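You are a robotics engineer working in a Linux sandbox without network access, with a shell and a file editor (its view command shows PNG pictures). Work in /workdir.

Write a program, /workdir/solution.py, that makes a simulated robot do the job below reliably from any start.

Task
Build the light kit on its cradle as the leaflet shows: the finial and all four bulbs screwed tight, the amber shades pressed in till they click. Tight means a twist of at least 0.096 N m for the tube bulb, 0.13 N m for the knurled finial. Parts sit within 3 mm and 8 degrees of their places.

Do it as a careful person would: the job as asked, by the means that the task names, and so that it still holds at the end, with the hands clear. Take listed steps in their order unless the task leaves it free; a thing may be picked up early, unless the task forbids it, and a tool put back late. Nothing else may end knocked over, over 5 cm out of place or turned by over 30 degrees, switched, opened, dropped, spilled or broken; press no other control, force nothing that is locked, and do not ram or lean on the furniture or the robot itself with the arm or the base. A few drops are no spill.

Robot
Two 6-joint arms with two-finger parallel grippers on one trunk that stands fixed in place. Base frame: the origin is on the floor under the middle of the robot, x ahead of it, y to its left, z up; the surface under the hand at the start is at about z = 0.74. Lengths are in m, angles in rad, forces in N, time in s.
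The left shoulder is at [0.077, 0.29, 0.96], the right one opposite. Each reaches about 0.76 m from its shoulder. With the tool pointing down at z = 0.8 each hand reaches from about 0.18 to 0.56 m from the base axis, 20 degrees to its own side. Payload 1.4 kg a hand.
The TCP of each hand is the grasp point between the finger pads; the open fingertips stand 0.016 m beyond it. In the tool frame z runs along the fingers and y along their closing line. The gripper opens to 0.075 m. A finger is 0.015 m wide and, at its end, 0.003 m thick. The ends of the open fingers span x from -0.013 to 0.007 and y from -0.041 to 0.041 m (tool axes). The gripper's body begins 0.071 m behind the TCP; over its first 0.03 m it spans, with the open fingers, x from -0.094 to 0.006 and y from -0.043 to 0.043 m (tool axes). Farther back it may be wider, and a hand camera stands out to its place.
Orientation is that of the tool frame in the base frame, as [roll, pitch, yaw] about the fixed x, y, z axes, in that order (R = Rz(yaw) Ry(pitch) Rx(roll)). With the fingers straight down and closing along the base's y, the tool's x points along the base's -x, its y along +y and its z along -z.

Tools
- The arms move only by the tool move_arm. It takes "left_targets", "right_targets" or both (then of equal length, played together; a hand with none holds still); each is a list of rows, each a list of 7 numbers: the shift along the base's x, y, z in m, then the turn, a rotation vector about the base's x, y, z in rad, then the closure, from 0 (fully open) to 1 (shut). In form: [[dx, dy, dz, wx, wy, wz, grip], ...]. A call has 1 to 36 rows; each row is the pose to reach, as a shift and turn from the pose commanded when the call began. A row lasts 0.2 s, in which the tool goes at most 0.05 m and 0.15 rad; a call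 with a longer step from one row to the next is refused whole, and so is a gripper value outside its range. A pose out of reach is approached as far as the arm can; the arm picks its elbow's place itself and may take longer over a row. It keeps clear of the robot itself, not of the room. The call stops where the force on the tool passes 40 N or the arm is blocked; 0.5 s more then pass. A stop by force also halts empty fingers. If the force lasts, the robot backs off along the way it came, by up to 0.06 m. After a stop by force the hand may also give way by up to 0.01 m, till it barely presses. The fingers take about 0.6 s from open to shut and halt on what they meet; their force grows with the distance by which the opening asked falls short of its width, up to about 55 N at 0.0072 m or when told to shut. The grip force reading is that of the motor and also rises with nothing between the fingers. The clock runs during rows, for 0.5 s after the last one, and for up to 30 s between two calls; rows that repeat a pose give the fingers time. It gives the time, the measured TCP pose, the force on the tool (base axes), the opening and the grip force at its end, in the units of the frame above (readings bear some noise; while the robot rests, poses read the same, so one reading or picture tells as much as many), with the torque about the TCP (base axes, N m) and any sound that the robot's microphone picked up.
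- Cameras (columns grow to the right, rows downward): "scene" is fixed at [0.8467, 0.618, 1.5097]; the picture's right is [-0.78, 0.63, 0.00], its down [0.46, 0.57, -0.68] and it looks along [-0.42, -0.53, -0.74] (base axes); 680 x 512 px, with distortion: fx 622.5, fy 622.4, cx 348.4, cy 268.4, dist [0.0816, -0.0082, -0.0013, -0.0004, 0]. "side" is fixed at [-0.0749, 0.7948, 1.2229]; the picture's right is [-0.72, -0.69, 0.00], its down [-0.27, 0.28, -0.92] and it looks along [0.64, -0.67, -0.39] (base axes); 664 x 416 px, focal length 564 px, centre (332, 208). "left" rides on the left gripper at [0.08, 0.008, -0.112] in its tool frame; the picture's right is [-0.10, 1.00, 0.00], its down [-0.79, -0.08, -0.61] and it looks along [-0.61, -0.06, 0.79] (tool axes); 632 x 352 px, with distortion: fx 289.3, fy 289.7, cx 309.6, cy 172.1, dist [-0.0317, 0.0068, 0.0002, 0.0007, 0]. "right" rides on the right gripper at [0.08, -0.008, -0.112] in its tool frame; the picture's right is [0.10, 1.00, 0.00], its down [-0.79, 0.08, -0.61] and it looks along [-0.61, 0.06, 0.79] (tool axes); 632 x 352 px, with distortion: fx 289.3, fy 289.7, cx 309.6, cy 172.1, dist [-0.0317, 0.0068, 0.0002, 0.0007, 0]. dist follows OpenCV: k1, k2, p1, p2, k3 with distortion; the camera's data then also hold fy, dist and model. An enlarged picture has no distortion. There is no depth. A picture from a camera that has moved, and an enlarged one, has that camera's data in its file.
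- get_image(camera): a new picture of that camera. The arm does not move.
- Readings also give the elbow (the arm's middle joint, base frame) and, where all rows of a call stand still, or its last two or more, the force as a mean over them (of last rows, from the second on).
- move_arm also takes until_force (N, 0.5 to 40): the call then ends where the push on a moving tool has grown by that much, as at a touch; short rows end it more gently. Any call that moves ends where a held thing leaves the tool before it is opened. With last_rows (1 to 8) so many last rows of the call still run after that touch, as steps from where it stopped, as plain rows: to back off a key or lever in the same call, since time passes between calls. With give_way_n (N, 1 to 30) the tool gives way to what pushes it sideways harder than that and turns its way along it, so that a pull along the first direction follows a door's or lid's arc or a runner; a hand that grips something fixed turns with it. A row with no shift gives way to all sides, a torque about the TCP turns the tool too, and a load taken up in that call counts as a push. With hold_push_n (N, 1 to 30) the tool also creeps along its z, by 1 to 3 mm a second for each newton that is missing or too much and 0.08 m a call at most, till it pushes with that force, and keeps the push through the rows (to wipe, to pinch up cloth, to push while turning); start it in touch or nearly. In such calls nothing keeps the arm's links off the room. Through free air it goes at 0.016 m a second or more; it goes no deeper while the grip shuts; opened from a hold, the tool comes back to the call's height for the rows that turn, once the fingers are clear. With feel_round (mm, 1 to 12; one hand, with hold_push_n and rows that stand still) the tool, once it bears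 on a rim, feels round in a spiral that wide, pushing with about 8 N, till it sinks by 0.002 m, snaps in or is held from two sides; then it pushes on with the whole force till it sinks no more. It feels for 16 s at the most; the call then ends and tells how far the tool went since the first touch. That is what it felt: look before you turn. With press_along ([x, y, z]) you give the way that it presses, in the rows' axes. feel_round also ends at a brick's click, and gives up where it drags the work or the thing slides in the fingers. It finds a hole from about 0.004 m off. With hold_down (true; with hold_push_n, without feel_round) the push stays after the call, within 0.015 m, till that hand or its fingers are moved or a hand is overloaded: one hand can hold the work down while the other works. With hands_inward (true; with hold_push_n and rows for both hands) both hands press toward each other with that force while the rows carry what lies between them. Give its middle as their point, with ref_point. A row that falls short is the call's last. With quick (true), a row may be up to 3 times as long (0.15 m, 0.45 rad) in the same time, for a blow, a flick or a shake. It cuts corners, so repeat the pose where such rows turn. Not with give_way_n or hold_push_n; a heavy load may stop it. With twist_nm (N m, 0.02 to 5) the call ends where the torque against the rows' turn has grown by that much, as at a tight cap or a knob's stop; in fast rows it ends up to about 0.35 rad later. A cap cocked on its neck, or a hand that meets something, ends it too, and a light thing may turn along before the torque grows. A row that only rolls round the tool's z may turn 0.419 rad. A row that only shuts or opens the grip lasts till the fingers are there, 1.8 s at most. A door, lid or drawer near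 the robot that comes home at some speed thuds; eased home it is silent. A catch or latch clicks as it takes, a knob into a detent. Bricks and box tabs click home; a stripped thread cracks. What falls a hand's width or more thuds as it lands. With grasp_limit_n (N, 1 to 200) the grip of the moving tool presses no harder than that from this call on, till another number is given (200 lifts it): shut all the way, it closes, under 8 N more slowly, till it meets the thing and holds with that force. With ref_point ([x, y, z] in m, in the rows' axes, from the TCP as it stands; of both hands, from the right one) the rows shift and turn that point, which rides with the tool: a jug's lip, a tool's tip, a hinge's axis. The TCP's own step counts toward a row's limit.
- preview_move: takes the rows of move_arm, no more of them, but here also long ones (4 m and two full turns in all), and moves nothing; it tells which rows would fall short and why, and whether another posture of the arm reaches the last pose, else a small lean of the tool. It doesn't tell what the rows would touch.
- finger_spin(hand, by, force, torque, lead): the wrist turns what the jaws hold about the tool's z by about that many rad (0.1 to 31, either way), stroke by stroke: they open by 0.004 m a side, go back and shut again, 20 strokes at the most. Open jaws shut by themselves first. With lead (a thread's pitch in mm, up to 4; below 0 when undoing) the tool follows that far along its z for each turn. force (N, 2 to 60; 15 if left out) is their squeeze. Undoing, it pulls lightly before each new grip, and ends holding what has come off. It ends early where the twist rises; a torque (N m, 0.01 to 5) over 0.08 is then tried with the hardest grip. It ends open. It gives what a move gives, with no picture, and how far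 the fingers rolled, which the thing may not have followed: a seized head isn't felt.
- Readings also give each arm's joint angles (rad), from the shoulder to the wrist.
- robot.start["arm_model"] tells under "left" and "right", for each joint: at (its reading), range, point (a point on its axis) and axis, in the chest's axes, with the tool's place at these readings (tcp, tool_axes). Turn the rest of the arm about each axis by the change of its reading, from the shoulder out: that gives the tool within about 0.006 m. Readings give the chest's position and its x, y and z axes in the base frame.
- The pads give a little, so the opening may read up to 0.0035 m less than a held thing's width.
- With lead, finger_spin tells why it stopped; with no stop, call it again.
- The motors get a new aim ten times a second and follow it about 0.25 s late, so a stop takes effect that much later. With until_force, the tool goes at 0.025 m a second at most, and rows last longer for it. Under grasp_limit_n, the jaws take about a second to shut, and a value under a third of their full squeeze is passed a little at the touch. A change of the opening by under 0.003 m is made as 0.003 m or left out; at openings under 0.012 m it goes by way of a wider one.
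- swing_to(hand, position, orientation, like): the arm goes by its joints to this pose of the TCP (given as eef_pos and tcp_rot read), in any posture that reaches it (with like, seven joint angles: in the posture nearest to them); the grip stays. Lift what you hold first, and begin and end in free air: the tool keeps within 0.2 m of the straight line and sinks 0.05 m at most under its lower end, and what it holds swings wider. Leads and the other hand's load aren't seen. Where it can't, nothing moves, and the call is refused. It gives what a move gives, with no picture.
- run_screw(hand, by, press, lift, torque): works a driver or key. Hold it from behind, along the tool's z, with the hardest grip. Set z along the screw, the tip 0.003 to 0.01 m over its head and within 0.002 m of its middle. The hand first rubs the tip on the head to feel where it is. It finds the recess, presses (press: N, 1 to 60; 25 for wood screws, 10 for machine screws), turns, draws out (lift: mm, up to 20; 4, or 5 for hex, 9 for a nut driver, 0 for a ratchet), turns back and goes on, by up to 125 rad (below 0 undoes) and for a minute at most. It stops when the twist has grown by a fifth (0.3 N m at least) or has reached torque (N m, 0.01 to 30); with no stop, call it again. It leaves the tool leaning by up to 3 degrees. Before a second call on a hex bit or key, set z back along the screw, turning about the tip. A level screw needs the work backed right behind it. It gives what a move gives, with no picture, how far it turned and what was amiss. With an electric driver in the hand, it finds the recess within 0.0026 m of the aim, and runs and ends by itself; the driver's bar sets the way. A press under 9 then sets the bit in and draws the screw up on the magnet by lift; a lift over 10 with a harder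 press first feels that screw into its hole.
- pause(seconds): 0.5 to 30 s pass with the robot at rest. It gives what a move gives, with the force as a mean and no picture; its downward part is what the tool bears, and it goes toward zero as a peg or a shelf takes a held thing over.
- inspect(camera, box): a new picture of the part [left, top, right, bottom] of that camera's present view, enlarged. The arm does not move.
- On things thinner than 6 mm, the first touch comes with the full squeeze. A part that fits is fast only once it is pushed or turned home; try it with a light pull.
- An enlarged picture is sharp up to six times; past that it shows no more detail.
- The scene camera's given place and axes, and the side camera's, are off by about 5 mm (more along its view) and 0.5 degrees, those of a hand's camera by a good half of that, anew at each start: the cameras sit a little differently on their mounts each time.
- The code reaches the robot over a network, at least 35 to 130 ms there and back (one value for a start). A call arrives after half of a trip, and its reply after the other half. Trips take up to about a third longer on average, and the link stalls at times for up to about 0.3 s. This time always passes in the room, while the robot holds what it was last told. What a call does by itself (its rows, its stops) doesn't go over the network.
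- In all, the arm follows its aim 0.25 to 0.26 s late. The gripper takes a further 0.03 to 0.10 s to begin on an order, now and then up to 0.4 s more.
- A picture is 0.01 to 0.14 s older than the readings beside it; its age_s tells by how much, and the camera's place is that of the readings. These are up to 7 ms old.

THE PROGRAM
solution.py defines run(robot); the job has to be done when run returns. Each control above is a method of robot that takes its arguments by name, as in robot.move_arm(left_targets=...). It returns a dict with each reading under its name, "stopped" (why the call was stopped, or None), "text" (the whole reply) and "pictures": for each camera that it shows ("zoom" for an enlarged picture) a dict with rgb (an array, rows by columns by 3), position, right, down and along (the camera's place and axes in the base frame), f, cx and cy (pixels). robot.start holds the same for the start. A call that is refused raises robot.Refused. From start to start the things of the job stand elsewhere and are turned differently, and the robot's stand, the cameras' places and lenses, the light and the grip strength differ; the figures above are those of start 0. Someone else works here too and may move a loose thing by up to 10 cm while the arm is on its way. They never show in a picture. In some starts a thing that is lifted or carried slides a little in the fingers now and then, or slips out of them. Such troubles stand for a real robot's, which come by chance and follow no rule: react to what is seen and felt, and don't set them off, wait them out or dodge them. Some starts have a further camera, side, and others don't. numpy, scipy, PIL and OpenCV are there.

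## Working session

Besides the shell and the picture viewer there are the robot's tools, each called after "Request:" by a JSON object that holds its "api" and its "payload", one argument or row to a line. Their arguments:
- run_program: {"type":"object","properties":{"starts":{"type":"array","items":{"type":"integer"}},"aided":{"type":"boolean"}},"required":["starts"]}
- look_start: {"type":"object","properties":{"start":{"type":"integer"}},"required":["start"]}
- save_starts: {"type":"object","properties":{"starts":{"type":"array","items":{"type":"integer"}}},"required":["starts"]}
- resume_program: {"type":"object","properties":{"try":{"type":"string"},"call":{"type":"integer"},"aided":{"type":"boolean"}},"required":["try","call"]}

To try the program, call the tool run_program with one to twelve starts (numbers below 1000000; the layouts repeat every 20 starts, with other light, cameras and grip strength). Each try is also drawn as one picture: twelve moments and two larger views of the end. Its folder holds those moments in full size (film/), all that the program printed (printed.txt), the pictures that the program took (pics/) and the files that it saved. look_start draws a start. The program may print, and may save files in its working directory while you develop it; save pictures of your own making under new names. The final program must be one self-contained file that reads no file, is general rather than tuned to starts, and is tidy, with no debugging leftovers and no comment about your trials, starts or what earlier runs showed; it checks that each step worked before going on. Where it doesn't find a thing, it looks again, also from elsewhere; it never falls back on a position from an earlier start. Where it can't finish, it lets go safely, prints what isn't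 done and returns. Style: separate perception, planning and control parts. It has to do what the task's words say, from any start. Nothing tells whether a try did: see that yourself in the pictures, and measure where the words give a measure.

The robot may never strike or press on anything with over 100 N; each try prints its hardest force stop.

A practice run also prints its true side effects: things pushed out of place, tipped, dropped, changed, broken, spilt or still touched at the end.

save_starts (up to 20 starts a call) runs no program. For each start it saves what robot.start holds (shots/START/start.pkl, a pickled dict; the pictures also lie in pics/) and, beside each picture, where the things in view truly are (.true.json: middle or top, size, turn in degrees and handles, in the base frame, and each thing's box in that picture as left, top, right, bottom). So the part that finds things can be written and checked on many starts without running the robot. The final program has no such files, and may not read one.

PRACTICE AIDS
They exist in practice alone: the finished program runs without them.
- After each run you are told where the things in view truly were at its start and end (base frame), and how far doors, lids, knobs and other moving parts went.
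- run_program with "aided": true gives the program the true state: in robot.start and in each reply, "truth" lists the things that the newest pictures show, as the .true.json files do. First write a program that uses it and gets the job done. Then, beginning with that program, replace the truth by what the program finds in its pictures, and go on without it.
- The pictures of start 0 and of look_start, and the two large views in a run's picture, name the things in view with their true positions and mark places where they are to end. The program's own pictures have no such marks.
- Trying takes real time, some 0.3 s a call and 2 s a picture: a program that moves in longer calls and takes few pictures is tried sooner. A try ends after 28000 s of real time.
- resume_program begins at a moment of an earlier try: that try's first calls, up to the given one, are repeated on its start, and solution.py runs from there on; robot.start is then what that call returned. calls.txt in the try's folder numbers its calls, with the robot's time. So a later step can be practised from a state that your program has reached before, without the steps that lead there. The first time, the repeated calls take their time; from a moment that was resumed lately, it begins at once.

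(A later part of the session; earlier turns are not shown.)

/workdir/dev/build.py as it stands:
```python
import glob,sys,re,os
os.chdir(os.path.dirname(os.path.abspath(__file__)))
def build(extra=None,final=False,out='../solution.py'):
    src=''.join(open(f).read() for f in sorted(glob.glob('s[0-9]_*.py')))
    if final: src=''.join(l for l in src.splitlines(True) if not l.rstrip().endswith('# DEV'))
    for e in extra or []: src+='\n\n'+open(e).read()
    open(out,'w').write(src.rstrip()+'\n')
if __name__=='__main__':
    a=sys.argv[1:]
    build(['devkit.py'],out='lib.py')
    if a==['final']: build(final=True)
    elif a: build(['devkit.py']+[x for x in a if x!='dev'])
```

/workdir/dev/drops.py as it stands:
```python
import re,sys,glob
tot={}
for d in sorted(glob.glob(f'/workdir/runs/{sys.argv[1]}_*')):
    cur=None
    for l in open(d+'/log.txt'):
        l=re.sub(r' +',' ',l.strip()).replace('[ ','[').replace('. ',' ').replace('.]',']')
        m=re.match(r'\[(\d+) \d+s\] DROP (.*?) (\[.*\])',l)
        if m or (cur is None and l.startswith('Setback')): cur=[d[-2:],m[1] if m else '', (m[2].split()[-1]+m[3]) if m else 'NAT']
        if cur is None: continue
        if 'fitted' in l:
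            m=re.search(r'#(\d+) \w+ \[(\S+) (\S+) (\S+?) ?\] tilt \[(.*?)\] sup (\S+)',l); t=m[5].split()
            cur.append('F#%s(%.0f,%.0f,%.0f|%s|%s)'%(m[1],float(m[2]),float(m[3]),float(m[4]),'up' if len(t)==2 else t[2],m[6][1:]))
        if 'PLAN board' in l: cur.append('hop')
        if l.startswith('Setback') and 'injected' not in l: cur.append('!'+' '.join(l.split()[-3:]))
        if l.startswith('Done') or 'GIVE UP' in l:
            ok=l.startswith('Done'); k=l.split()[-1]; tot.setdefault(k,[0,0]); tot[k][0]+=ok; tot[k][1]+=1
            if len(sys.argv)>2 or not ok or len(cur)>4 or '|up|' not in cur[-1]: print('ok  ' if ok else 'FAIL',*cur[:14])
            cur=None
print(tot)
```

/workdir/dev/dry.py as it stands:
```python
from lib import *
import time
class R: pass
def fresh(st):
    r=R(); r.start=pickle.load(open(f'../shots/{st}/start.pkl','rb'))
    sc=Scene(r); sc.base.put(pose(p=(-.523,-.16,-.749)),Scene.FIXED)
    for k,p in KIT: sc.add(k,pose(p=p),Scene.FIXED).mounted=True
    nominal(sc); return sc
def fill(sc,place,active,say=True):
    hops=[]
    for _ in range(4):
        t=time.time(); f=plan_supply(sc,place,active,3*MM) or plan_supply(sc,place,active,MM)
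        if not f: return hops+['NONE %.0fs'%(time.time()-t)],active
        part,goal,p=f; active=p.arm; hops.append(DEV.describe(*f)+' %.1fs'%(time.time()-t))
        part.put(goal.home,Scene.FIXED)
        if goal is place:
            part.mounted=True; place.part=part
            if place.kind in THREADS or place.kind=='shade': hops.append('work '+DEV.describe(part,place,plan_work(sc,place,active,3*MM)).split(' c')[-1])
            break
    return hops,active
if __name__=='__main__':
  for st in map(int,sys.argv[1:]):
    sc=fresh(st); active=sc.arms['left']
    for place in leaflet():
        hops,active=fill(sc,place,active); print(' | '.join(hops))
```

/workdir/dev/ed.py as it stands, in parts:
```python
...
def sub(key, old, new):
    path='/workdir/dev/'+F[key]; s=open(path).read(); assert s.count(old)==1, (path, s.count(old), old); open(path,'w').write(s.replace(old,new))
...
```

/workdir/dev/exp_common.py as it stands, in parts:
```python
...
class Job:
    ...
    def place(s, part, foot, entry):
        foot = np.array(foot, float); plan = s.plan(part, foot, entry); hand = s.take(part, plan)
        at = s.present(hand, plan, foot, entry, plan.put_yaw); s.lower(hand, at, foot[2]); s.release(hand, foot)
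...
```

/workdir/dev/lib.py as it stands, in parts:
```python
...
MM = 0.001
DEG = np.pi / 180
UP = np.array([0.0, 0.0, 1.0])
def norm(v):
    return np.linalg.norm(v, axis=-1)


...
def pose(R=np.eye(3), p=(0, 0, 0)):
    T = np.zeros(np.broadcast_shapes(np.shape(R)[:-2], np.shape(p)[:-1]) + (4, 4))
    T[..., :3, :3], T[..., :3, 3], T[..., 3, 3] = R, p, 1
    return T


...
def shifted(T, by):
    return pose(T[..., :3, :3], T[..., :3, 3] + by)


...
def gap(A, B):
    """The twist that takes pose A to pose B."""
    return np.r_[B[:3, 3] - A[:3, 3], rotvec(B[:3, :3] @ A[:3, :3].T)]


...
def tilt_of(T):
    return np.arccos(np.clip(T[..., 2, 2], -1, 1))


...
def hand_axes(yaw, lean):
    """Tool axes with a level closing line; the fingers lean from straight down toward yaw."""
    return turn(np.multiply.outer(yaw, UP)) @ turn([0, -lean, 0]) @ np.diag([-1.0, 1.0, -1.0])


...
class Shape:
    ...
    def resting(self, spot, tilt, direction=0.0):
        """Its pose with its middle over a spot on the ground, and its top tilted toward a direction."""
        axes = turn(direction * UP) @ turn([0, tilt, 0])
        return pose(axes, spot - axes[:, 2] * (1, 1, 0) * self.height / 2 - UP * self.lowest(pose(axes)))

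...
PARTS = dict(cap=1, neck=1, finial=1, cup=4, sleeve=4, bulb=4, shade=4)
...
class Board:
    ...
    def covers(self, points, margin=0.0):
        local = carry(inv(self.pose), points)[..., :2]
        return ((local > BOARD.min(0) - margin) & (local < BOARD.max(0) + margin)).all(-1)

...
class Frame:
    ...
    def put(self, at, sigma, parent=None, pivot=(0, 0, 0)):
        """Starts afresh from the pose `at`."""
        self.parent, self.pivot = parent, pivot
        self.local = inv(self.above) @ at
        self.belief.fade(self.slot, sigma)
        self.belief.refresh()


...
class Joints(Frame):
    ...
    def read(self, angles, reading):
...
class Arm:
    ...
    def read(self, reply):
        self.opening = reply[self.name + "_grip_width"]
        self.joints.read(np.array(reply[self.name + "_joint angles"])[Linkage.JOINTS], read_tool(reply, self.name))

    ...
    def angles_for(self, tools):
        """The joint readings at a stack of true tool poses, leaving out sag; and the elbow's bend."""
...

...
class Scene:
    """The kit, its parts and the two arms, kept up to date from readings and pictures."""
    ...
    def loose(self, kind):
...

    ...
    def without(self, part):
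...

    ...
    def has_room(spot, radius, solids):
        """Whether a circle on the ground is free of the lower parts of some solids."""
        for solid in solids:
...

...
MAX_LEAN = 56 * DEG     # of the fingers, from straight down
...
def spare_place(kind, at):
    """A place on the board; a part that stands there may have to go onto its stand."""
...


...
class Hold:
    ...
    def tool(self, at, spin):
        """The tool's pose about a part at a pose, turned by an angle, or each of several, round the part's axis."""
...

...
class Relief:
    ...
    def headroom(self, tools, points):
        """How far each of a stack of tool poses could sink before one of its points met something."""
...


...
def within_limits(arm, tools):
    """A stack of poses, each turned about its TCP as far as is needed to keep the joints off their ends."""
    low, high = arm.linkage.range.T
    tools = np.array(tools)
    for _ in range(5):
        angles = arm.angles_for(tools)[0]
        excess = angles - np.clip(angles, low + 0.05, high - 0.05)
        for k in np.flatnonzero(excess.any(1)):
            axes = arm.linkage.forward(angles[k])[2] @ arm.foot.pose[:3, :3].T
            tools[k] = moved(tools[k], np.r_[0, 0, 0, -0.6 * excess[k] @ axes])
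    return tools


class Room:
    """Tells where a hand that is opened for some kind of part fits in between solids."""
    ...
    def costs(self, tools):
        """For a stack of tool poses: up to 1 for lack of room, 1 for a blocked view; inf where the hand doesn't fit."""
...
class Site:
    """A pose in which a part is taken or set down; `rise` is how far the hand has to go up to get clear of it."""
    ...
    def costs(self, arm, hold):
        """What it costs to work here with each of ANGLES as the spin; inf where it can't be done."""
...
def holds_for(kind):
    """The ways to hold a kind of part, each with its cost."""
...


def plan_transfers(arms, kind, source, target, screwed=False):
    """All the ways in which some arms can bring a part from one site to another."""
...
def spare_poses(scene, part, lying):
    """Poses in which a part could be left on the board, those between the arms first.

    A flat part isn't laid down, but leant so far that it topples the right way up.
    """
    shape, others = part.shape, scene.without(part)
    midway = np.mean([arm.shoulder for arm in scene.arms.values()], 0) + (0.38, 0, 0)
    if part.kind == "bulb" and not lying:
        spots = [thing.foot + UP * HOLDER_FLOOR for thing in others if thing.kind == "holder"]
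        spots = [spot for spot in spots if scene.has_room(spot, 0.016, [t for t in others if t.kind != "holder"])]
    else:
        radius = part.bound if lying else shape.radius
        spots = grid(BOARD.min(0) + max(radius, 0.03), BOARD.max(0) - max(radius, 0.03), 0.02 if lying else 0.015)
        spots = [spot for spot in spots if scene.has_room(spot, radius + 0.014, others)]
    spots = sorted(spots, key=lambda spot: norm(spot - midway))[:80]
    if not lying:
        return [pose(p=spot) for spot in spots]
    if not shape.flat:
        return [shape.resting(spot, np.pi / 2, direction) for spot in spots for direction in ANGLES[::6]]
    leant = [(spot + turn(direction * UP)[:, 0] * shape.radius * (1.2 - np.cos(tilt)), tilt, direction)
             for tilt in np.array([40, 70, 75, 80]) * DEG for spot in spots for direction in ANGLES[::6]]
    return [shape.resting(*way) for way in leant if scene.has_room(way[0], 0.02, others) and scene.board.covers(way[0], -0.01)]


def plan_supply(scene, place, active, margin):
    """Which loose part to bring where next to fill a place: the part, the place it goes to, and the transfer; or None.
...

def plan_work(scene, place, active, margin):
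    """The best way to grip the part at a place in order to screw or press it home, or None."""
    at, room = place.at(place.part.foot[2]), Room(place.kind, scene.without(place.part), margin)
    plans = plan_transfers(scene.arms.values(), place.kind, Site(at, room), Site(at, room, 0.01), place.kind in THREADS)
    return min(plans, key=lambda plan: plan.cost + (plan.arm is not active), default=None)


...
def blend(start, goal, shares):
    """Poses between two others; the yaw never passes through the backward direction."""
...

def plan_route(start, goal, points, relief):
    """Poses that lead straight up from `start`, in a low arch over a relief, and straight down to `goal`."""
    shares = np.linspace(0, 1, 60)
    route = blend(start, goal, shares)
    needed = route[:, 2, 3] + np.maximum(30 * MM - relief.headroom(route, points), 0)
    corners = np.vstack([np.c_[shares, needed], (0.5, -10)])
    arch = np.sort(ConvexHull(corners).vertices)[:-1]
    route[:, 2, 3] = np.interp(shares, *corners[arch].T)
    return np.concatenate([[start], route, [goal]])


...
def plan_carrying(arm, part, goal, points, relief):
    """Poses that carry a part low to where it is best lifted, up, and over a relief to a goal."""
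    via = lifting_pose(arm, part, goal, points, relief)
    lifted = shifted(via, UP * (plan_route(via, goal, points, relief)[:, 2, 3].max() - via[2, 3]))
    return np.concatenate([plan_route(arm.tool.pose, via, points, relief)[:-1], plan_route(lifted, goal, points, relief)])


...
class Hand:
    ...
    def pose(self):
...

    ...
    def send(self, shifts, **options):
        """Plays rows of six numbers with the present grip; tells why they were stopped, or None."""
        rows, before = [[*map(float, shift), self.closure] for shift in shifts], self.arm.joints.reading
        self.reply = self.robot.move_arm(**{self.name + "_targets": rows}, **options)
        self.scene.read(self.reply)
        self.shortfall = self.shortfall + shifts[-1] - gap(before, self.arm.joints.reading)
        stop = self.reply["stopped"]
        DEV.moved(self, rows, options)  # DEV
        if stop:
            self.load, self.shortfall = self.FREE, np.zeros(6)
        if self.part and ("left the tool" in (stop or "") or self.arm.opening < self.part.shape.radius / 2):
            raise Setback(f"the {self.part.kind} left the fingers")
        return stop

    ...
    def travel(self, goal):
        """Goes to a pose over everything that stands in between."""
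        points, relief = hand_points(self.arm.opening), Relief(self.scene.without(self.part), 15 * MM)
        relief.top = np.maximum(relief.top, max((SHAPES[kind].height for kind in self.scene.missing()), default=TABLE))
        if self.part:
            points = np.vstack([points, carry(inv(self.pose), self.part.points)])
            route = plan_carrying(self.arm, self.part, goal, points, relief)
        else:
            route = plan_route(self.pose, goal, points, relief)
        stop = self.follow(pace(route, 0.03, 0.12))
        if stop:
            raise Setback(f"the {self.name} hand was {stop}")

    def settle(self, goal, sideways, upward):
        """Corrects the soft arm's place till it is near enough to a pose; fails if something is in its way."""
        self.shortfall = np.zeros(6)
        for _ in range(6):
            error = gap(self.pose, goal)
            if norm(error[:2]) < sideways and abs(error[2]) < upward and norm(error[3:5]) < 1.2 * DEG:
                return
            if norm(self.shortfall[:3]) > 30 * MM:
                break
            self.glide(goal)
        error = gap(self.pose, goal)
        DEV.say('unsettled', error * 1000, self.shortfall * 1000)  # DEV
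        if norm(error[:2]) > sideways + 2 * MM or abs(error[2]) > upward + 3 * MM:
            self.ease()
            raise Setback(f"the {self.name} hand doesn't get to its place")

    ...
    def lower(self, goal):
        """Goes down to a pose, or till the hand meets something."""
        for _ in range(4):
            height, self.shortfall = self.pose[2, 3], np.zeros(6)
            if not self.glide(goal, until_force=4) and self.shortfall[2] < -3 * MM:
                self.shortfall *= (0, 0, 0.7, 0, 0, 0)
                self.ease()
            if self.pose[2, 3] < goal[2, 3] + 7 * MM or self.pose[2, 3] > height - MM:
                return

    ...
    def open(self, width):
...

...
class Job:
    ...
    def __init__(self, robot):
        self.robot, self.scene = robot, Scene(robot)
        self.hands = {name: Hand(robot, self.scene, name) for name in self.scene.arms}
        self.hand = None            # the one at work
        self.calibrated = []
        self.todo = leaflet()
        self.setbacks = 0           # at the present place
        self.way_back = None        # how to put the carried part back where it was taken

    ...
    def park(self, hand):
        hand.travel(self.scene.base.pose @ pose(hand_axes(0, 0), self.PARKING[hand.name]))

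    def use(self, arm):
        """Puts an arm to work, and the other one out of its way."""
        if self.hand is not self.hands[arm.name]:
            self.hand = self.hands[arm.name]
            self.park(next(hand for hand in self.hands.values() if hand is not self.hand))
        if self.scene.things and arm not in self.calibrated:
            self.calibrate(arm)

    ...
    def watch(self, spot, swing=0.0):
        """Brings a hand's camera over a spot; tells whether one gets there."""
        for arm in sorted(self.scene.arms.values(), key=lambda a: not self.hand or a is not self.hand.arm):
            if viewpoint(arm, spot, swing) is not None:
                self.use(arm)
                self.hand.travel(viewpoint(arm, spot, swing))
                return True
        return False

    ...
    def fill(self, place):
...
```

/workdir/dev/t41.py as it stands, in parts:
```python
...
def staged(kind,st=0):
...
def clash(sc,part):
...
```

```bash
cd /workdir/dev; cat > t60.py <<'E'
from dry import *
sc=fresh(0); arm=sc.arms['right']
def T(p,yaw,lean): return pose(hand_axes(yaw*DEG,lean*DEG),np.array(p)*MM)
for a,b in ((T((-16,-205,62),-90,-34),T((-80,66,160),70,55)),(T((68,-271,50),32,45),T((5,-265,70),-90,-45))):
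    r=blend(a,b,np.linspace(0,1,12)); r[1:-1,2,3]=np.maximum(r[1:-1,2,3],b[2,3]+.06)
    ang,bend=arm.angles_for(r); w=within_limits(arm,r); ang2,bend2=arm.angles_for(w)
    for k in range(12): print(ang[k],'%.2f'%bend[k],'|',ang2[k],'%.2f'%bend2[k],'turn %.0f'%(norm(gap(r[k],w[k])[3:])/DEG))
E
python3 t60.py
```

```text
[0.27 0.92 1.39 0.64 1.   1.9 ] 1.15 | [0.27 0.92 1.39 0.64 1.   1.9 ] 1.15 turn 0
[0.35 1.15 0.24 1.71 1.12 1.68] 0.00 | [0.35 0.86 0.8  1.3  1.12 1.68] 0.56 turn 8
[0.43 1.15 0.24 1.77 1.26 1.49] 0.00 | [0.43 0.93 0.61 1.36 1.26 1.49] 0.37 turn 15
[0.52 1.15 0.24 1.79 1.41 1.33] 0.00 | [0.52 1.02 0.41 1.42 1.41 1.33] 0.16 turn 19
[0.61 1.15 0.24 1.77 1.54 1.17] 0.00 | [0.61 1.1  0.24 1.49 1.54 1.17] 0.00 turn 18
[0.7  1.14 0.24 1.7  1.67 1.  ] 0.00 | [0.7  1.1  0.24 1.49 1.67 1.  ] 0.00 turn 14
[0.77 1.13 0.24 1.59 1.76 0.8 ] 0.00 | [0.77 1.12 0.24 1.49 1.76 0.8 ] 0.00 turn 7
[0.83 1.13 0.24 1.45 1.8  0.59] 0.00 | [0.83 1.13 0.24 1.45 1.8  0.59] 0.00 turn 0
[0.88 1.13 0.24 1.28 1.78 0.36] 0.00 | [0.88 1.13 0.24 1.28 1.78 0.36] 0.00 turn 0
[0.9  1.14 0.24 1.1  1.69 0.15] 0.00 | [0.9  1.14 0.24 1.1  1.69 0.15] 0.00 turn 0
[ 0.9   1.04  0.49  0.8   1.52 -0.05] 0.25 | [ 0.9   1.04  0.49  0.8   1.52 -0.05] 0.25 turn 0
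[ 0.88  0.95  0.97  0.28  1.3  -0.2 ] 0.73 | [ 0.88  0.95  0.97  0.28  1.3  -0.2 ] 0.73 turn 0
[ 0.3   0.83  1.55 -0.01  1.39 -0.18] 1.31 | [ 0.3   0.83  1.55 -0.01  1.39 -0.18] 1.31 turn 0
[ 0.34  0.77  1.26  0.48  1.56 -0.02] 1.01 | [ 0.34  0.77  1.26  0.48  1.56 -0.02] 1.01 turn 0
[0.36 0.9  0.97 0.78 1.66 0.17] 0.73 | [0.36 0.9  0.97 0.78 1.66 0.17] 0.73 turn 0
[0.37 1.16 0.43 1.22 1.7  0.37] 0.19 | [0.37 1.16 0.43 1.22 1.7  0.37] 0.19 turn 0
[0.35 1.26 0.24 1.46 1.69 0.56] 0.00 | [0.35 1.26 0.24 1.46 1.69 0.56] 0.00 turn 0
[0.32 1.28 0.24 1.57 1.62 0.73] 0.00 | [0.32 1.26 0.24 1.49 1.62 0.73] 0.00 turn 5
[0.29 1.29 0.24 1.65 1.52 0.89] 0.00 | [0.29 1.27 0.24 1.49 1.52 0.89] 0.00 turn 11
[0.25 1.31 0.24 1.7  1.39 1.03] 0.00 | [0.25 1.27 0.24 1.49 1.39 1.03] 0.00 turn 14
[0.2  1.33 0.24 1.71 1.24 1.17] 0.00 | [0.2  1.14 0.55 1.35 1.24 1.17] 0.31 turn 13
[0.16 1.35 0.24 1.67 1.08 1.31] 0.00 | [0.16 1.2  0.51 1.44 1.08 1.31] 0.27 turn 6
[0.12 1.11 0.78 1.31 0.93 1.48] 0.54 | [0.12 1.11 0.78 1.31 0.93 1.48] 0.54 turn 0
[0.1  1.   1.32 0.72 0.79 1.71] 1.07 | [0.1  1.   1.32 0.72 0.79 1.71] 1.07 turn 0
```

```bash
cd /workdir/dev; cat ed.py; cp -r ../dev ../dev_bak_028; cat > /tmp/e1.py <<'E'
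from ed import *
sub('p','''    """A stack of poses, each turned about its TCP as far as is needed to keep the joints off their ends."""
    low, high = arm.linkage.range.T
    tools = np.array(tools)
    for _ in range(5):
        angles = arm.angles_for(tools)[0]
        excess = angles - np.clip(angles, low + 0.05, high - 0.05)
        for k in np.flatnonzero(excess.any(1)):
''','''    """A stack of poses, each turned about its TCP till the joints are off their ends and the elbow isn't stretched."""
    low, high = arm.linkage.range.T
    tools = np.array(tools)
    for _ in range(25):
        angles, bend = arm.angles_for(tools)
        excess = angles - np.clip(angles, low + 0.05, high - 0.05)
        excess[:, 3] += np.clip(0.3 * (0.45 ** 2 - bend ** 2), 0, 0.05)
        for k in np.flatnonzero(norm(excess) > 0.003):
''')
sub('c','''        stop = self.reply["stopped"]
''','''        stop = self.reply["stopped"] or ("out of reach" if "out of reach" in self.reply["text"] else None)
''')
sub('c','''        if norm(error[:2]) > sideways + 2 * MM or abs(error[2]) > upward + 3 * MM:
''','''        if norm(error[:2]) > sideways + 2 * MM or abs(error[2]) > max(upward + 3 * MM, 2.7 * upward):
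''')
sub('j','''        self.hand = None            # the one at work
''','''        self.hand = self.hands["left"]      # the one at work
''')
sub('j','''        hand.travel(self.scene.base.pose @ pose(hand_axes(0, 0), self.PARKING[hand.name]))
''','''        goal = self.scene.base.pose @ pose(hand_axes(0, 0), self.PARKING[hand.name])
        if norm(gap(hand.pose, goal)[:3]) > 0.06:
            hand.travel(goal)
''')
sub('j','''        if self.hand is not self.hands[arm.name]:
            self.hand = self.hands[arm.name]
            self.park(next(hand for hand in self.hands.values() if hand is not self.hand))
''','''        self.park(next(hand for hand in self.hands.values() if hand.arm is not arm))
        self.hand = self.hands[arm.name]
''')
sub('j','key=lambda a: not self.hand or a is not self.hand.arm)','key=lambda a: a is not self.hand.arm)')
E
PYTHONPATH=. python3 /tmp/e1.py; python3 build.py; python3 t60.py
```

```text
F=dict(a='s1_base.py',m='s2_models.py',v='s3_vision.py',b='s4_belief.py',p='s5_plan.py',c='s6_control.py',j='s7_job.py',k='devkit.py')
def sub(key, old, new):
    path='/workdir/dev/'+F[key]; s=open(path).read(); assert s.count(old)==1, (path, s.count(old), old); open(path,'w').write(s.replace(old,new))
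def cut(key, start, end, new):
    """replace from start up to (not including) end"""
    path='/workdir/dev/'+F[key]; s=open(path).read(); assert s.count(start)==1, (path, s.count(start), start)
    i=s.index(start); j=s.index(end,i+1) if end else len(s); open(path,'w').write(s[:i]+new+s[j:])
[0.27 0.92 1.39 0.64 1.   1.9 ] 1.15 | [0.27 0.92 1.39 0.64 1.   1.9 ] 1.15 turn 0
[0.35 1.15 0.24 1.71 1.12 1.68] 0.00 | [0.35 0.82 0.88 1.23 1.12 1.68] 0.64 turn 9
[0.43 1.15 0.24 1.77 1.26 1.49] 0.00 | [0.43 0.85 0.77 1.24 1.26 1.49] 0.53 turn 17
[0.52 1.15 0.24 1.79 1.41 1.33] 0.00 | [0.52 0.88 0.68 1.23 1.41 1.33] 0.44 turn 22
[0.61 1.15 0.24 1.77 1.54 1.17] 0.00 | [0.61 0.87 0.69 1.16 1.54 1.17] 0.44 turn 25
[0.7  1.14 0.24 1.7  1.67 1.  ] 0.00 | [0.7  0.87 0.68 1.08 1.67 1.  ] 0.44 turn 25
[0.77 1.13 0.24 1.59 1.76 0.8 ] 0.00 | [0.77 0.88 0.69 0.99 1.76 0.8 ] 0.45 turn 23
[0.83 1.13 0.24 1.45 1.8  0.59] 0.00 | [0.83 0.89 0.69 0.91 1.8  0.59] 0.45 turn 19
[0.88 1.13 0.24 1.28 1.78 0.36] 0.00 | [0.88 0.91 0.68 0.82 1.78 0.36] 0.44 turn 13
[0.9  1.14 0.24 1.1  1.69 0.15] 0.00 | [0.9  0.93 0.69 0.74 1.69 0.15] 0.44 turn 7
[ 0.9   1.04  0.49  0.8   1.52 -0.05] 0.25 | [ 0.9   0.95  0.68  0.66  1.52 -0.05] 0.44 turn 2
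[ 0.88  0.95  0.97  0.28  1.3  -0.2 ] 0.73 | [ 0.88  0.95  0.97  0.28  1.3  -0.2 ] 0.73 turn 0
[ 0.3   0.83  1.55 -0.01  1.39 -0.18] 1.31 | [ 0.3   0.83  1.55 -0.01  1.39 -0.18] 1.31 turn 0
[ 0.34  0.77  1.26  0.48  1.56 -0.02] 1.01 | [ 0.34  0.77  1.26  0.48  1.56 -0.02] 1.01 turn 0
[0.36 0.9  0.97 0.78 1.66 0.17] 0.73 | [0.36 0.9  0.97 0.78 1.66 0.17] 0.73 turn 0
[0.37 1.16 0.43 1.22 1.7  0.37] 0.19 | [0.37 1.03 0.68 1.05 1.7  0.37] 0.44 turn 2
[0.35 1.26 0.24 1.46 1.69 0.56] 0.00 | [0.35 1.03 0.69 1.09 1.69 0.56] 0.44 turn 9
[0.32 1.28 0.24 1.57 1.62 0.73] 0.00 | [0.32 1.03 0.69 1.13 1.62 0.73] 0.44 turn 14
[0.29 1.29 0.24 1.65 1.52 0.89] 0.00 | [0.29 1.04 0.68 1.17 1.52 0.89] 0.44 turn 17
[0.25 1.31 0.24 1.7  1.39 1.03] 0.00 | [0.25 1.05 0.68 1.21 1.39 1.03] 0.44 turn 17
[0.2  1.33 0.24 1.71 1.24 1.17] 0.00 | [0.2  1.08 0.68 1.26 1.24 1.17] 0.44 turn 15
[0.16 1.35 0.24 1.67 1.08 1.31] 0.00 | [0.16 1.11 0.68 1.31 1.08 1.31] 0.44 turn 9
[0.12 1.11 0.78 1.31 0.93 1.48] 0.54 | [0.12 1.11 0.78 1.31 0.93 1.48] 0.54 turn 0
[0.1  1.   1.32 0.72 0.79 1.71] 1.07 | [0.1  1.   1.32 0.72 0.79 1.71] 1.07 turn 0
```

```bash
cd /workdir/dev; cat > /tmp/e2.py <<'E'
from ed import *
sub('p','''def plan_route(start, goal, points, relief):
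    """Poses that lead straight up from `start`, in a low arch over a relief, and straight down to `goal`."""
    shares = np.linspace(0, 1, 60)
    route = blend(start, goal, shares)
    needed = route[:, 2, 3] + np.maximum(30 * MM - relief.headroom(route, points), 0)
    corners = np.vstack([np.c_[shares, needed], (0.5, -10)])
    arch = np.sort(ConvexHull(corners).vertices)[:-1]
    route[:, 2, 3] = np.interp(shares, *corners[arch].T)
    return np.concatenate([[start], route, [goal]])
''','''def plan_route(arm, start, goal, points, relief):
    """Poses that lead straight up from `start`, in a low arch over a relief, and straight down to `goal`."""
    shares = np.linspace(0, 1, 60)
    route = blend(start, goal, shares)
    for _ in range(2):      # the higher the hand goes, the more it may have to lean
        needed = route[:, 2, 3] + np.maximum(30 * MM - relief.headroom(within_limits(arm, route), points), 0)
        corners = np.vstack([np.c_[shares, needed], (0.5, -10)])
        arch = np.sort(ConvexHull(corners).vertices)[:-1]
        route[:, 2, 3] = np.interp(shares, *corners[arch].T)
    return np.concatenate([[start], route, [goal]])
''')
sub('p','''    lifted = shifted(via, UP * (plan_route(via, goal, points, relief)[:, 2, 3].max() - via[2, 3]))
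    return np.concatenate([plan_route(arm.tool.pose, via, points, relief)[:-1], plan_route(lifted, goal, points, relief)])
''','''    route = functools.partial(plan_route, arm, points=points, relief=relief)
    lifted = shifted(via, UP * (route(via, goal)[:, 2, 3].max() - via[2, 3]))
    return np.concatenate([route(arm.tool.pose, via)[:-1], route(lifted, goal)])
''')
sub('c','plan_route(self.pose, goal, points, relief)','plan_route(self.arm, self.pose, goal, points, relief)')
sub('p','''def plan_work(scene,''','''def plan_clearing(scene, kind):
    """Which neighbour to move where, so that a hemmed-in part of some kind can be gripped; as plan_supply gives it."""
    arms = scene.arms.values()
    pairs = [(norm((other.middle - part.middle)[:2]) - other.shape.radius, part, other) for part in scene.loose(kind)
             for other in scene.things if other.kind in PARTS and other.kind != kind and not other.mounted]
    for distance, part, other in sorted(pairs, key=lambda pair: pair[0]):
        if distance < 0.09 and other.upright:
            room = Room(other.kind, scene.without(other), 2 * MM)
            source, spots = Site(other.pose, room), spare_poses(scene, other, False)
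            options = [(plan.cost, other, spare_place(other.kind, at), plan)
                       for at in [at for at in spots if norm(at[:3, 3] - part.middle) > 0.16][:20]
                       for plan in plan_transfers(arms, other.kind, source, Site(at, room))]
            if options:
                return min(options, key=lambda option: option[0])[1:]
    return None


def plan_work(scene,''')
sub('j','''        for _ in range(4):
            found = plan_supply(self.scene, place, self.hand.arm, 3 * MM) or plan_supply(self.scene, place, self.hand.arm, MM)
''','''        for _ in range(6):
            found = plan_supply(self.scene, place, self.hand.arm, 3 * MM) or \\
                plan_supply(self.scene, place, self.hand.arm, MM) or plan_clearing(self.scene, place.kind)
''')
E
PYTHONPATH=. python3 /tmp/e2.py; python3 build.py; cat t41.py; python3 t42.py
```

```text
"""recoverability of fallen parts"""
from dry import *
def staged(kind,st=0):
    sc=fresh(st); todo=leaflet(); last=[p for p in todo if p.kind==kind][-1]
    for p in todo:
        if p is last: break
        t=sc.loose(p.kind)[0]; t.put(p.home,Scene.FIXED); t.mounted=True; p.part=t
    return sc,last
def clash(sc,part):
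    P=part.points; P=np.vstack([P,(P+np.roll(P,16,0))/2,(P+part.middle)/2])
    for t in sc.without(part):
        q=carry(inv(t.pose),P); r=norm(q[:,:2]); z=t.shape.z; k=z.argmax()
        if ((q[:,2]>z.min())&(q[:,2]<z.max())&(r<np.interp(q[:,2],z[:k+1]+1e-7*np.arange(k+1),t.shape.r[:k+1]))).any(): return True
    return False
AREA=dict(neck=((-190,-20),(-60,150)),finial=((-190,-150),(-60,20)),sleeve=((-190,80),(0,355)),bulb=((-190,-355),(120,-90)),shade=((-170,110),(110,350)),cap=((-170,-60),(-60,60)),cup=((-60,-320),(110,-120)))
if __name__=='__main__':
  kind=sys.argv[1]; rng=np.random.default_rng(1); n=0; res=[]
  while n<int(sys.argv[2]):
    sc,place=staged(kind); part=sc.loose(kind)[0]
    spot=np.r_[rng.uniform(*AREA[kind]),0]*MM; d=rng.uniform(0,2*np.pi)
    part.put(part.shape.resting(spot,np.pi if kind in('cap','cup') else np.pi/2,d),Scene.FIXED)
    if part.shape.ends_alike and part.axis[0]>0: continue
    if clash(sc,part): continue
    n+=1; t=time.time(); src=Site(part.pose,Room(kind,sc.without(part),MM))
    can=any(src.costs(a,h).min()<np.inf for a in sc.arms.values() for h in holds_for(kind))
    hops,_=fill(sc,place,sc.arms['left']); hops=[h for h in hops if not h.startswith('work')]
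    print(kind,(spot[:2]*1000).round(),'%3.0f'%(d/DEG),'grip' if can else 'NOGRIP',len(hops),'OK' if part.mounted else 'FAIL','%.0fs'%(time.time()-t),flush=True)
cap left [-140.    0.] via [0. 0.] low 36 top 128 room 0.20 10 0.1s
neck left [-140.   68.] via [ 15. -57.] low 43 top 128 room 0.29 11 0.1s
finial left [-140.  -68.] via [15. 59.] low 36 top 128 room 0.11 22 0.1s
far right cup left [ -20. -180.] via [0. 0.] low 51 top 114 room 0.31 9 0.1s
far left cup left [ -20. -270.] via [0. 0.] low 36 top 132 room -0.13 20 0.1s
near right cup right [  70. -270.] via [-15. -39.] low 49 top 114 room 0.25 15 0.1s
board right [  70. -180.] via [0. 0.] low 47 top 47 room 0.28 10 0.1s
near left cup left [ -23. -156.] via [0. 0.] low 36 top 114 room 0.09 12 0.1s
far right sleeve left [-110.  310.] via [0. 0.] low 37 top 135 room 0.29 19 0.1s
far left sleeve left [-110.  252.] via [0. 0.] low 37 top 130 room 0.25 14 0.1s
near right sleeve left [-110.  136.] via [-35. -25.] low 37 top 114 room 0.35 13 0.1s
near left sleeve left [-110.  194.] via [0. 0.] low 37 top 114 room 0.56 9 0.1s
far right bulb left [-110. -314.] via [85. 25.] low 48 top 114 room 0.11 16 0.1s
far left bulb left [-110. -251.] via [105.  42.] low 48 top 143 room 0.04 24 0.1s
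near right bulb left [-110. -188.] via [0. 0.] low 48 top 114 room 0.12 23 0.1s
near left bulb left [-110. -125.] via [0. 0.] low 64 top 175 room -0.06 33 0.1s
far right shade left [-25. 270.] via [0. 0.] low 36 top 176 room 0.25 19 0.1s
far left shade left [ 70. 270.] via [-35.  21.] low 36 top 176 room 0.28 15 0.1s
near right shade left [ 70. 175.] via [0. 0.] low 36 top 178 room -0.08 16 0.1s
near left shade left [-25. 175.] via [-20.  36.] low 36 top 176 room 0.18 13 0.1s
```

```bash
cd /workdir/dev; sed -i 's/for _ in range(4):/for _ in range(6):/; s/or plan_supply(sc,place,active,MM)$/or plan_supply(sc,place,active,MM) or plan_clearing(sc,place.kind)/' dry.py; sed -i "s/'OK' if part.mounted/''.join(h[0] for h in hops),'OK' if part.mounted/" t41.py; (timeout 550 python3 t41.py sleeve 24 > ../tmp/o1.txt &  timeout 550 python3 t41.py finial 24 > ../tmp/o2.txt; wait); paste ../tmp/o1.txt ../tmp/o2.txt | column -t -s$'\t'
```

```text
bash: column: command not found
```

```bash
cd /workdir/dev; paste ../tmp/o1.txt ../tmp/o2.txt
```

```text
sleeve [-185.  287.] 194 grip 1 n OK 0s	finial [-123.   12.]  52 grip 2 bf OK 7s
sleeve [-127.  297.] 109 grip 1 n OK 0s	finial [-67. -97.] 152 NOGRIP 1 N FAIL 1s
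sleeve [-92. 112.] 224 NOGRIP 2 bN FAIL 3s	finial [-186.  -22.] 194 grip 2 bf OK 2s
sleeve [-182.  225.] 165 grip 1 n OK 0s	finial [-147.  -16.] 109 grip 2 bf OK 2s
sleeve [-162.  305.] 246 grip 1 n OK 0s	finial [-164. -105.] 270 grip 2 bf OK 2s
sleeve [-26. 321.] 170 grip 1 n OK 0s	finial [-154.  -68.] 353 grip 2 bf OK 9s
sleeve [-138.   82.] 232 grip 1 n OK 0s	finial [-154. -123.] 349 grip 2 bf OK 11s
sleeve [-53. 310.] 101 grip 2 bn OK 13s	finial [-89. -46.] 330 grip 2 bf OK 14s
sleeve [ -7. 121.] 174 NOGRIP 3 bbn OK 11s	finial [-185.  -60.] 165 grip 1 f OK 0s
sleeve [-33. 324.] 238 grip 2 bn OK 21s	finial [-182.  -41.] 307 grip 2 bf OK 8s
sleeve [-159.  183.] 114 grip 1 n OK 0s	finial [-124.  -63.] 271 grip 2 bf OK 9s
sleeve [-59. 129.] 143 NOGRIP 2 bn OK 3s	finial [-171.  -11.] 246 grip 1 f OK 0s
sleeve [-189.  152.] 152 grip 1 n OK 0s	finial [-165. -136.] 308 grip 2 bf OK 12s
sleeve [-170.  254.] 137 grip 1 n OK 0s	finial [-78.  -1.] 170 grip 1 f OK 0s
sleeve [-57. 115.] 135 NOGRIP 2 bN FAIL 3s	finial [-154. -149.] 232 grip 1 f OK 0s
sleeve [-79. 311.] 262 NOGRIP 2 bn OK 3s	finial [-96.  -8.] 101 grip 2 bf OK 8s
sleeve [-169.  136.] 102 grip 1 n OK 0s	finial [-162.  -41.] 290 grip 2 bf OK 8s
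sleeve [-130.  166.] 208 grip 1 n OK 0s	finial [ -65. -124.] 174 NOGRIP 2 bN FAIL 1s
sleeve [-29. 114.] 264 NOGRIP 3 bbn OK 18s	finial [-187.  -36.] 331 grip 2 bf OK 8s
sleeve [-96. 347.] 103 grip 2 bn OK 11s	finial [-83.   1.] 238 grip 2 bf OK 2s
sleeve [-18.  85.] 109 NOGRIP 2 bn OK 3s	finial [-158.  -19.]  76 grip 2 bf OK 7s
sleeve [-75. 302.] 227 NOGRIP 2 bn OK 3s	finial [-169.  -86.] 114 grip 2 bf OK 2s
sleeve [-166.  141.] 202 grip 1 n OK 0s	finial [-189. -105.] 152 grip 1 f OK 0s
sleeve [-135.  295.]  90 grip 1 n OK 0s	finial [-176.  -42.] 137 grip 2 bf OK 2s
```

```bash
cd /workdir/dev; (timeout 560 python3 t41.py cap 16 > ../tmp/o1.txt &  timeout 560 python3 t41.py cup 20 > ../tmp/o2.txt; wait); paste ../tmp/o1.txt ../tmp/o2.txt; python3 drops.py 028 | cut -c1-150 | head -70
```

```text
cap [-167.   30.] 194 grip 6 bbbbbb FAIL 11s	cup [  27. -130.]  52 grip 2 bn OK 7s
cap [-148.  -29.] 270 grip 6 bbbbbb FAIL 10s	cup [ 101. -258.] 152 grip 2 bn OK 7s
cap [-139.   -2.] 353 grip 6 bbbbbb FAIL 10s	cup [  81. -238.] 198 grip 2 bn OK 8s
cap [-85.  14.] 330 grip 6 bbbbbb FAIL 9s	cup [ -55. -169.] 194 grip 1 N FAIL 12s
cap [-166.    3.] 165 grip 6 bbbbbb FAIL 11s	cup [  -4. -162.] 109 grip 2 bn OK 7s
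cap [-163.   17.] 307 grip 6 bbbbbb FAIL 11s	cup [  17. -293.] 145 grip 2 bn OK 8s
cap [-105.  -29.] 302 grip 6 bbbbbb FAIL 10s	cup [ -25. -268.] 270 grip 2 bn OK 8s
cap [-114.    1.] 271 grip 6 bbbbbb FAIL 9s	cup [ -12. -223.] 353 grip 2 bn OK 7s
cap [-146.   17.] 290 grip 6 bbbbbb FAIL 11s	cup [ 103. -175.] 195 grip 2 bn OK 8s
cap [-167.   21.] 331 grip 6 bbbbbb FAIL 11s	cup [ -13. -288.] 349 grip 2 bn OK 8s
cap [-143.   32.]  76 grip 6 bbbbbb FAIL 11s	cup [  28. -297.] 224 grip 2 bn OK 8s
cap [-152.  -15.] 114 grip 6 bbbbbb FAIL 10s	cup [  72. -197.] 330 grip 2 bn OK 8s
cap [-94. -39.] 143 grip 6 bbbbbb FAIL 9s	cup [ -53. -214.] 165 grip 1 N FAIL 13s
cap [-169.  -29.] 152 grip 6 bbbbbb FAIL 10s	cup [ -49. -192.] 307 grip 2 bn OK 7s
cap [-158.   16.] 137 grip 6 bbbbbb FAIL 11s	cup [  41. -268.] 302 grip 2 bn OK 8s
cap [-90.  18.] 155 grip 6 bbbbbb FAIL 9s	cup [  27. -218.] 271 grip 2 bn OK 7s
	cup [ -35. -156.] 246 grip 2 bn OK 7s
	cup [  74. -282.] 289 grip 2 bn OK 7s
	cup [ -27. -304.] 308 grip 2 bn OK 14s
	cup [  86. -145.] 170 grip 2 bn OK 7s
ok   60 294 cup[46 -170 47] F#87(57,-176,-0|up|.79) hop
ok   61  NAT !left the fingers F#55(-26,-168,0|up|.80)
ok   61  NAT !to its place
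ok   61 517 bulb[-33 -218 45] F#130(-57,-243,16|-0|.64)
ok   61 612 bulb[-57 -244 40] F#152(-61,-242,18|-0.03|.59) hop
ok   62  NAT !left the fingers F#71(-24,-177,-0|up|.78)
ok   62  NAT !to its place
ok   62 399 sleeve[-89 266 142] F#104(-46,219,13|0|.96)
FAIL 62  NAT !is within reach F#129(-46,218,13|-0|.91) !is within reach F#131(-46,219,14|-0|.95) !is within reach F#133(-46,218,14|-0|.92) !is within 
ok   62  NAT !in the fingers
ok   63 68 cap[-37 -0 128] F#34(-148,-18,35|-0.87|.63) !is within reach F#36(-141,-26,14|-1|.77) hop F#45(-148,4,0|up|.85) !it should be F#49(-95,22,0
ok   63 179 neck[-124 12 57] F#60(-122,22,-0|up|.81) !left the fingers F#66(-121,22,-0|up|.93)
ok   63 641 bulb[-6 -190 67] F#162(74,-166,5|0.52|.49)
ok   63  NAT !in the fingers hop hop
ok   64 127 finial[-124 -7 37] F#50(-120,-3,17|-0.38|.91) hop
ok   64 328 cup[71 -180 26] F#94(66,-177,-0|up|.79) hop
FAIL 64 498 sleeve[-78 84 114] F#131(-55,204,13|-0|.95) !is within reach F#133(-55,205,14|-0.01|.99) !is within reach F#135(-55,205,14|-0.01|.98) !is 
ok   65 122 neck[-133 34 42] F#49(-126,49,8|-0|.90) hop !onto the neck !is within reach F#81(-145,-174,8|-0.01|.73)
ok   65 511 cup[70 -180 26] F#126(68,-182,-0|up|.79) hop
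ok   65 904 shade[-107 213 51] F#207(-70,198,107|-1|.62)
ok   65  NAT !it should be F#218(-83,197,3|0.99|.99)
ok   66 466 sleeve[-93 134 114] F#120(-64,205,13|-0|.95)
ok   66 514 bulb[-65 -309 34] F#131(-85,-314,17|-0.03|.59)
ok   66 649 bulb[-83 -289 48] F#159(-75,-274,17|-0.03|.70) hop
FAIL 66  NAT !to its place !far right shade !to its place !far right shade !far right shade
ok   66 1153 shade[61 175 151] F#247(135,195,2|0.98|.51)
FAIL 67 131 finial[-125 -8 93] F#51(-140,13,14|-0.28|.95) hop !is within reach F#59(-143,-73,8|0.17|.62) !it should be F#75(-22,-142,11|0.03|.83) !is 
ok   67 416 cup[71 -180 26] F#112(71,-180,-0|up|.78) hop
ok   67 670 bulb[-111 -188 104] F#167(-108,-189,18|-0.06|.61)
{'cap': [6, 6], 'neck': [3, 3], 'cup': [14, 14], 'sleeve': [6, 8], 'bulb': [14, 14], 'shade': [8, 9], 'finial': [4, 5]}
```

```bash
cd /workdir/dev; cat > /tmp/e3.py <<'E'
from ed import *
sub('p','''    A flat part isn't laid down, but leant so far that it topples the right way up.
''','''    A flat part isn't laid down, but leant so far that it topples the right way up,
    or else left upside down where there is more room for that.
''')
sub('p','''    return [shape.resting(*way) for way in leant if scene.has_room(way[0], 0.02, others) and scene.board.covers(way[0], -0.01)]
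''','''    leant = [way for way in leant if scene.has_room(way[0], 0.02, others) and scene.board.covers(way[0], -0.01)]
    tall = [thing for thing in others if thing.shape.height > 0.03]
    roomy = [(spot, np.pi) for spot in spots if scene.has_room(spot, 0.09, tall) and norm(spot - part.middle) > 0.04]
    return [shape.resting(*way) for way in leant + roomy]
''')
sub('p','''    others = ''' ,'''    others = ''') if False else None
E
PYTHONPATH=. python3 /tmp/e3.py; python3 build.py; python3 - <<'E'
s=open('/workdir/dev/dry.py').read()
s=s.replace("        part.put(goal.home,Scene.FIXED)\n","        part.put(goal.home,Scene.FIXED)\n        if part.shape.flat and .5<tilt_of(goal.home)<2: part.put(pose(p=goal.foot*(1,1,0)),Scene.FIXED)\n")
open('/workdir/dev/dry.py','w').write(s)
E
(timeout 560 python3 t41.py cap 10 > ../tmp/o1.txt &  timeout 560 python3 t41.py cup 20 > ../tmp/o2.txt; wait); paste ../tmp/o1.txt ../tmp/o2.txt
```

```text
cap [-167.   30.] 194 grip 2 bc OK 2s	cup [  27. -130.]  52 grip 2 bn OK 7s
cap [-148.  -29.] 270 grip 4 bbbN FAIL 5s	cup [ 101. -258.] 152 grip 2 bn OK 8s
cap [-139.   -2.] 353 grip 4 bbbN FAIL 6s	cup [  81. -238.] 198 grip 2 bn OK 8s
cap [-85.  14.] 330 grip 2 bc OK 2s	cup [ -55. -169.] 194 grip 3 bbn OK 15s
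cap [-166.    3.] 165 grip 2 bc OK 2s	cup [  -4. -162.] 109 grip 2 bn OK 8s
cap [-163.   17.] 307 grip 2 bc OK 2s	cup [  17. -293.] 145 grip 2 bn OK 9s
cap [-105.  -29.] 302 grip 2 bc OK 3s	cup [ -25. -268.] 270 grip 2 bn OK 9s
cap [-114.    1.] 271 grip 2 bc OK 2s	cup [ -12. -223.] 353 grip 2 bn OK 8s
cap [-146.   17.] 290 grip 2 bc OK 2s	cup [ 103. -175.] 195 grip 2 bn OK 9s
cap [-167.   21.] 331 grip 2 bc OK 2s	cup [ -13. -288.] 349 grip 2 bn OK 9s
	cup [  28. -297.] 224 grip 2 bn OK 9s
	cup [  72. -197.] 330 grip 2 bn OK 9s
	cup [ -53. -214.] 165 grip 3 bbn OK 17s
	cup [ -49. -192.] 307 grip 2 bn OK 9s
	cup [  41. -268.] 302 grip 2 bn OK 9s
	cup [  27. -218.] 271 grip 2 bn OK 8s
	cup [ -35. -156.] 246 grip 2 bn OK 8s
	cup [  74. -282.] 289 grip 2 bn OK 8s
	cup [ -27. -304.] 308 grip 3 bbn OK 18s
	cup [  86. -145.] 170 grip 2 bn OK 8s
```

```bash
cd /workdir/dev; cat > t61.py <<'E'
from t41 import *
for x,y in ((-139,-2),(-148,-29),(-114,1)):
    sc,place=staged('cap'); part=sc.loose('cap')[0]
    part.put(part.shape.resting(np.array([x,y,0])*MM,np.pi),Scene.FIXED)
    print(*fill(sc,place,sc.arms['left'])[0],sep='\n'); print()
E
python3 t61.py
```

```text
board[-96.  -8.  28.][0.9 0.5 0.2] right [-139.   -2.][ 0.  0. -1.] c2.85 h5 l135 b14 170/-45 30/55 [-10.   0.] 1.9s
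board[-158. -171.    0.][0. 0. 1.] left [-140.  -68.] c0.30 h9 l25 b11 -35/25 -35/25 [-45.   5.] 2.6s
board[-158. -231.    0.][0. 0. 1.] left [-140.   68.] c0.31 h13 l25 b8 -15/25 -35/25 [-50.   5.] 1.5s
NONE 0s

board[-96.  -8.  28.][0.9 0.5 0.2] right [-148.  -29.][ 0.  0. -1.] c3.04 h5 l135 b14 160/-45 30/55 [-10.   0.] 1.9s
board[-158. -171.    0.][0. 0. 1.] left [-140.  -68.] c0.30 h9 l25 b11 -35/25 -35/25 [-45.   5.] 2.5s
board[-158. -231.    0.][0. 0. 1.] left [-140.   68.] c0.31 h13 l25 b8 -15/25 -35/25 [-50.   5.] 1.5s
NONE 0s

board[-96.  -8.  28.][0.9 0.5 0.2] right [-114.    1.][ 0.  0. -1.] c3.37 h5 l135 b14 175/-45 30/55 [-10.   0.] 1.8s
board[-158. -171.    0.][0. 0. 1.] left [-140.  -68.] c0.30 h9 l25 b11 -35/25 -35/25 [-45.   5.] 2.6s
board[-158. -231.    0.][0. 0. 1.] left [-140.   68.] c0.31 h13 l25 b8 -15/25 -35/25 [-50.   5.] 1.6s
NONE 0s
```

```bash
cd /workdir/dev; cat > t62.py <<'E'
"""map: can an upright/upside-down flat part be gripped"""
from t41 import *
kind=sys.argv[1]; tilt=float(sys.argv[2])*DEG
sc,place=staged(kind); part=sc.loose(kind)[0]; room=Room(kind,sc.without(part),MM)
xs=range(-170,121,12); print('     ',''.join('%d'%(abs(x)//10%10) for x in xs))
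for y in range(int(sys.argv[3]),int(sys.argv[4]),12):
    row=''
    for x in xs:
        part.put(part.shape.resting(np.array([x,y,0])*MM,tilt),Scene.FIXED)
        if clash(sc,part): row+=' '; continue
        src=Site(part.pose,room); ok=[any(src.costs(a,h).min()<np.inf for h in holds_for(kind) if abs(abs(h.lean)-tilt)<MAX_LEAN) for a in sc.arms.values()]
        row+='#lrb'[ok[0]+2*ok[1]].replace('b','.')
    print('%5d'%y,row,flush=True)
E
(python3 t62.py cap 0 -150 151 > ../tmp/o1.txt &  python3 t62.py cup 0 -210 91 > ../tmp/o2.txt; wait); paste ../tmp/o1.txt ../tmp/o2.txt
```

```text
      7543219876532101234578901	      7543219876532101234578901
 -150 ..r     .               #	 -210 ...     r.......rrrr...rr
 -138 ..       #      #       #	 -198 ..       .....rrrrrr....r
 -126 ..       l..  #####   ###	 -186 ..       .....rrrrrr....r
 -114 ..       llllll##########	 -174 ..       ......rrrrrr...r
 -102 .          llll###     ##	 -162 ...     ........rrrr...rr
  -90             lll###      #	 -150 ...     ##.........rr.rrr
  -78                  #      #	 -138 ..       #......r...rrr##
  -66                         #	 -126 ..       l......r..rrr###
  -54                         #	 -114 ..       #......r... ####
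  -42 .    ll                ##	 -102 ...        ....rrr     ##
  -30 ..lllll#             ####	  -90 ....        #l#rrr      #
  -18 ..lllll#              ###	  -78 .....                   #
   -6 .llllll#              ###	  -66 .....                   #
    6 lllllll#              ###	  -54 ......                  #
   18 lllllll#              ###	  -42 .......                ##
   30 lllllll#             ####	  -30 ......l#             ####
   42 l    ll                ##	  -18 ......ll              ###
   54                         #	   -6 .......l              ###
   66                         #	    6 ........              ###
   78                  #      #	   18 ........              ###
   90 l           ##l###      #	   30 ........             ####
  102 ll         ###l###     ##	   42 .......                ##
  114 lll      llllll##########	   54 ..  ..                  #
  126 ll       #l   ll###   ###	   66                         l
  138 ll              #       #	   78                         l
  150 ll              #       #	   90 . ..        ######      #
```

```bash
cd /workdir; grep -H -B1 "left the fingers" runs/02[3578]_*/log.txt runs/02[35]_*/printed.txt 2>/dev/null | grep -v "^--" | grep -v Setback | sed 's/runs\///; s/log.txt-//' | sed -E 's/ F \[.*\] w/ w/' | cut -c1-190; grep -c "slid in the" runs/02[78]_*/log.txt | tr '\n' ' ' | sed 's/runs\///g; s/\/log.txt//g'
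```

```text
023_start1/[1085 1442s] l 14 rows [-33.16 126.95 230.27] w 0.0 g 44  stopped in row 6 (left hand): the held thing left the tool; the commanded pose is now the measured one
023_start17/[970 1398s] l 16 rows [ 68.17 230.1  210.47] w 26.8 g 0  stopped in row 5 (left hand): the held thing left the tool; the commanded pose is now the measured one
023_start18/[360 440s] r 5 rows [  62.97 -279.18   52.95] w 25.9 g 0  stopped in row 5 (right hand): the held thing left the tool; the commanded pose is now the measured one
023_start18/[399 482s] r 5 rows [  62.49 -187.53   49.91] w 25.1 g 0  stopped in row 5 (right hand): the held thing left the tool; the commanded pose is now the measured one
027_start45/[366 457s] r 18 rows [  43.64 -228.15  169.69] w 30.4 g 0  heard: thud stopped in row 7 (right hand): the held thing left the tool; the commanded pose is now the measured one
027_start51/[66 67s] l 10 rows [-37.76  -1.21 150.06] w 34.2 g 0  heard: thud stopped in row 9 (left hand): the held thing left the tool; the commanded pose is now the measured one
028_start61/[166 177s] l 10 rows [  21.79 -118.36  142.55] w 36.2 g 0  heard: thud stopped in row 8 (left hand): the held thing left the tool; the commanded pose is now the measured one
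028_start62/[216 235s] l 18 rows [ -22.55 -174.44  158.37] w 27.4 g 0  stopped in row 5 (left hand): the held thing left the tool; the commanded pose is now the measured one
028_start63/[198 227s] l 9 rows [-34.32   3.18 151.08] w 0.0 g 4  heard: thud stopped in row 8 (left hand): the held thing left the tool; the commanded pose is now the measured one
027_start40:0 027_start41:0 027_start42:0 027_start43:0 027_start44:0 027_start45:0 027_start46:0 027_start47:0 027_start48:0 027_start49:0 027_start50:0 027_start51:0 028_start60:0 028_start61:0 028_start62:1 028_start63:1 028_start64:0 028_start65:0 028_start66:0 028_start67:0 
```

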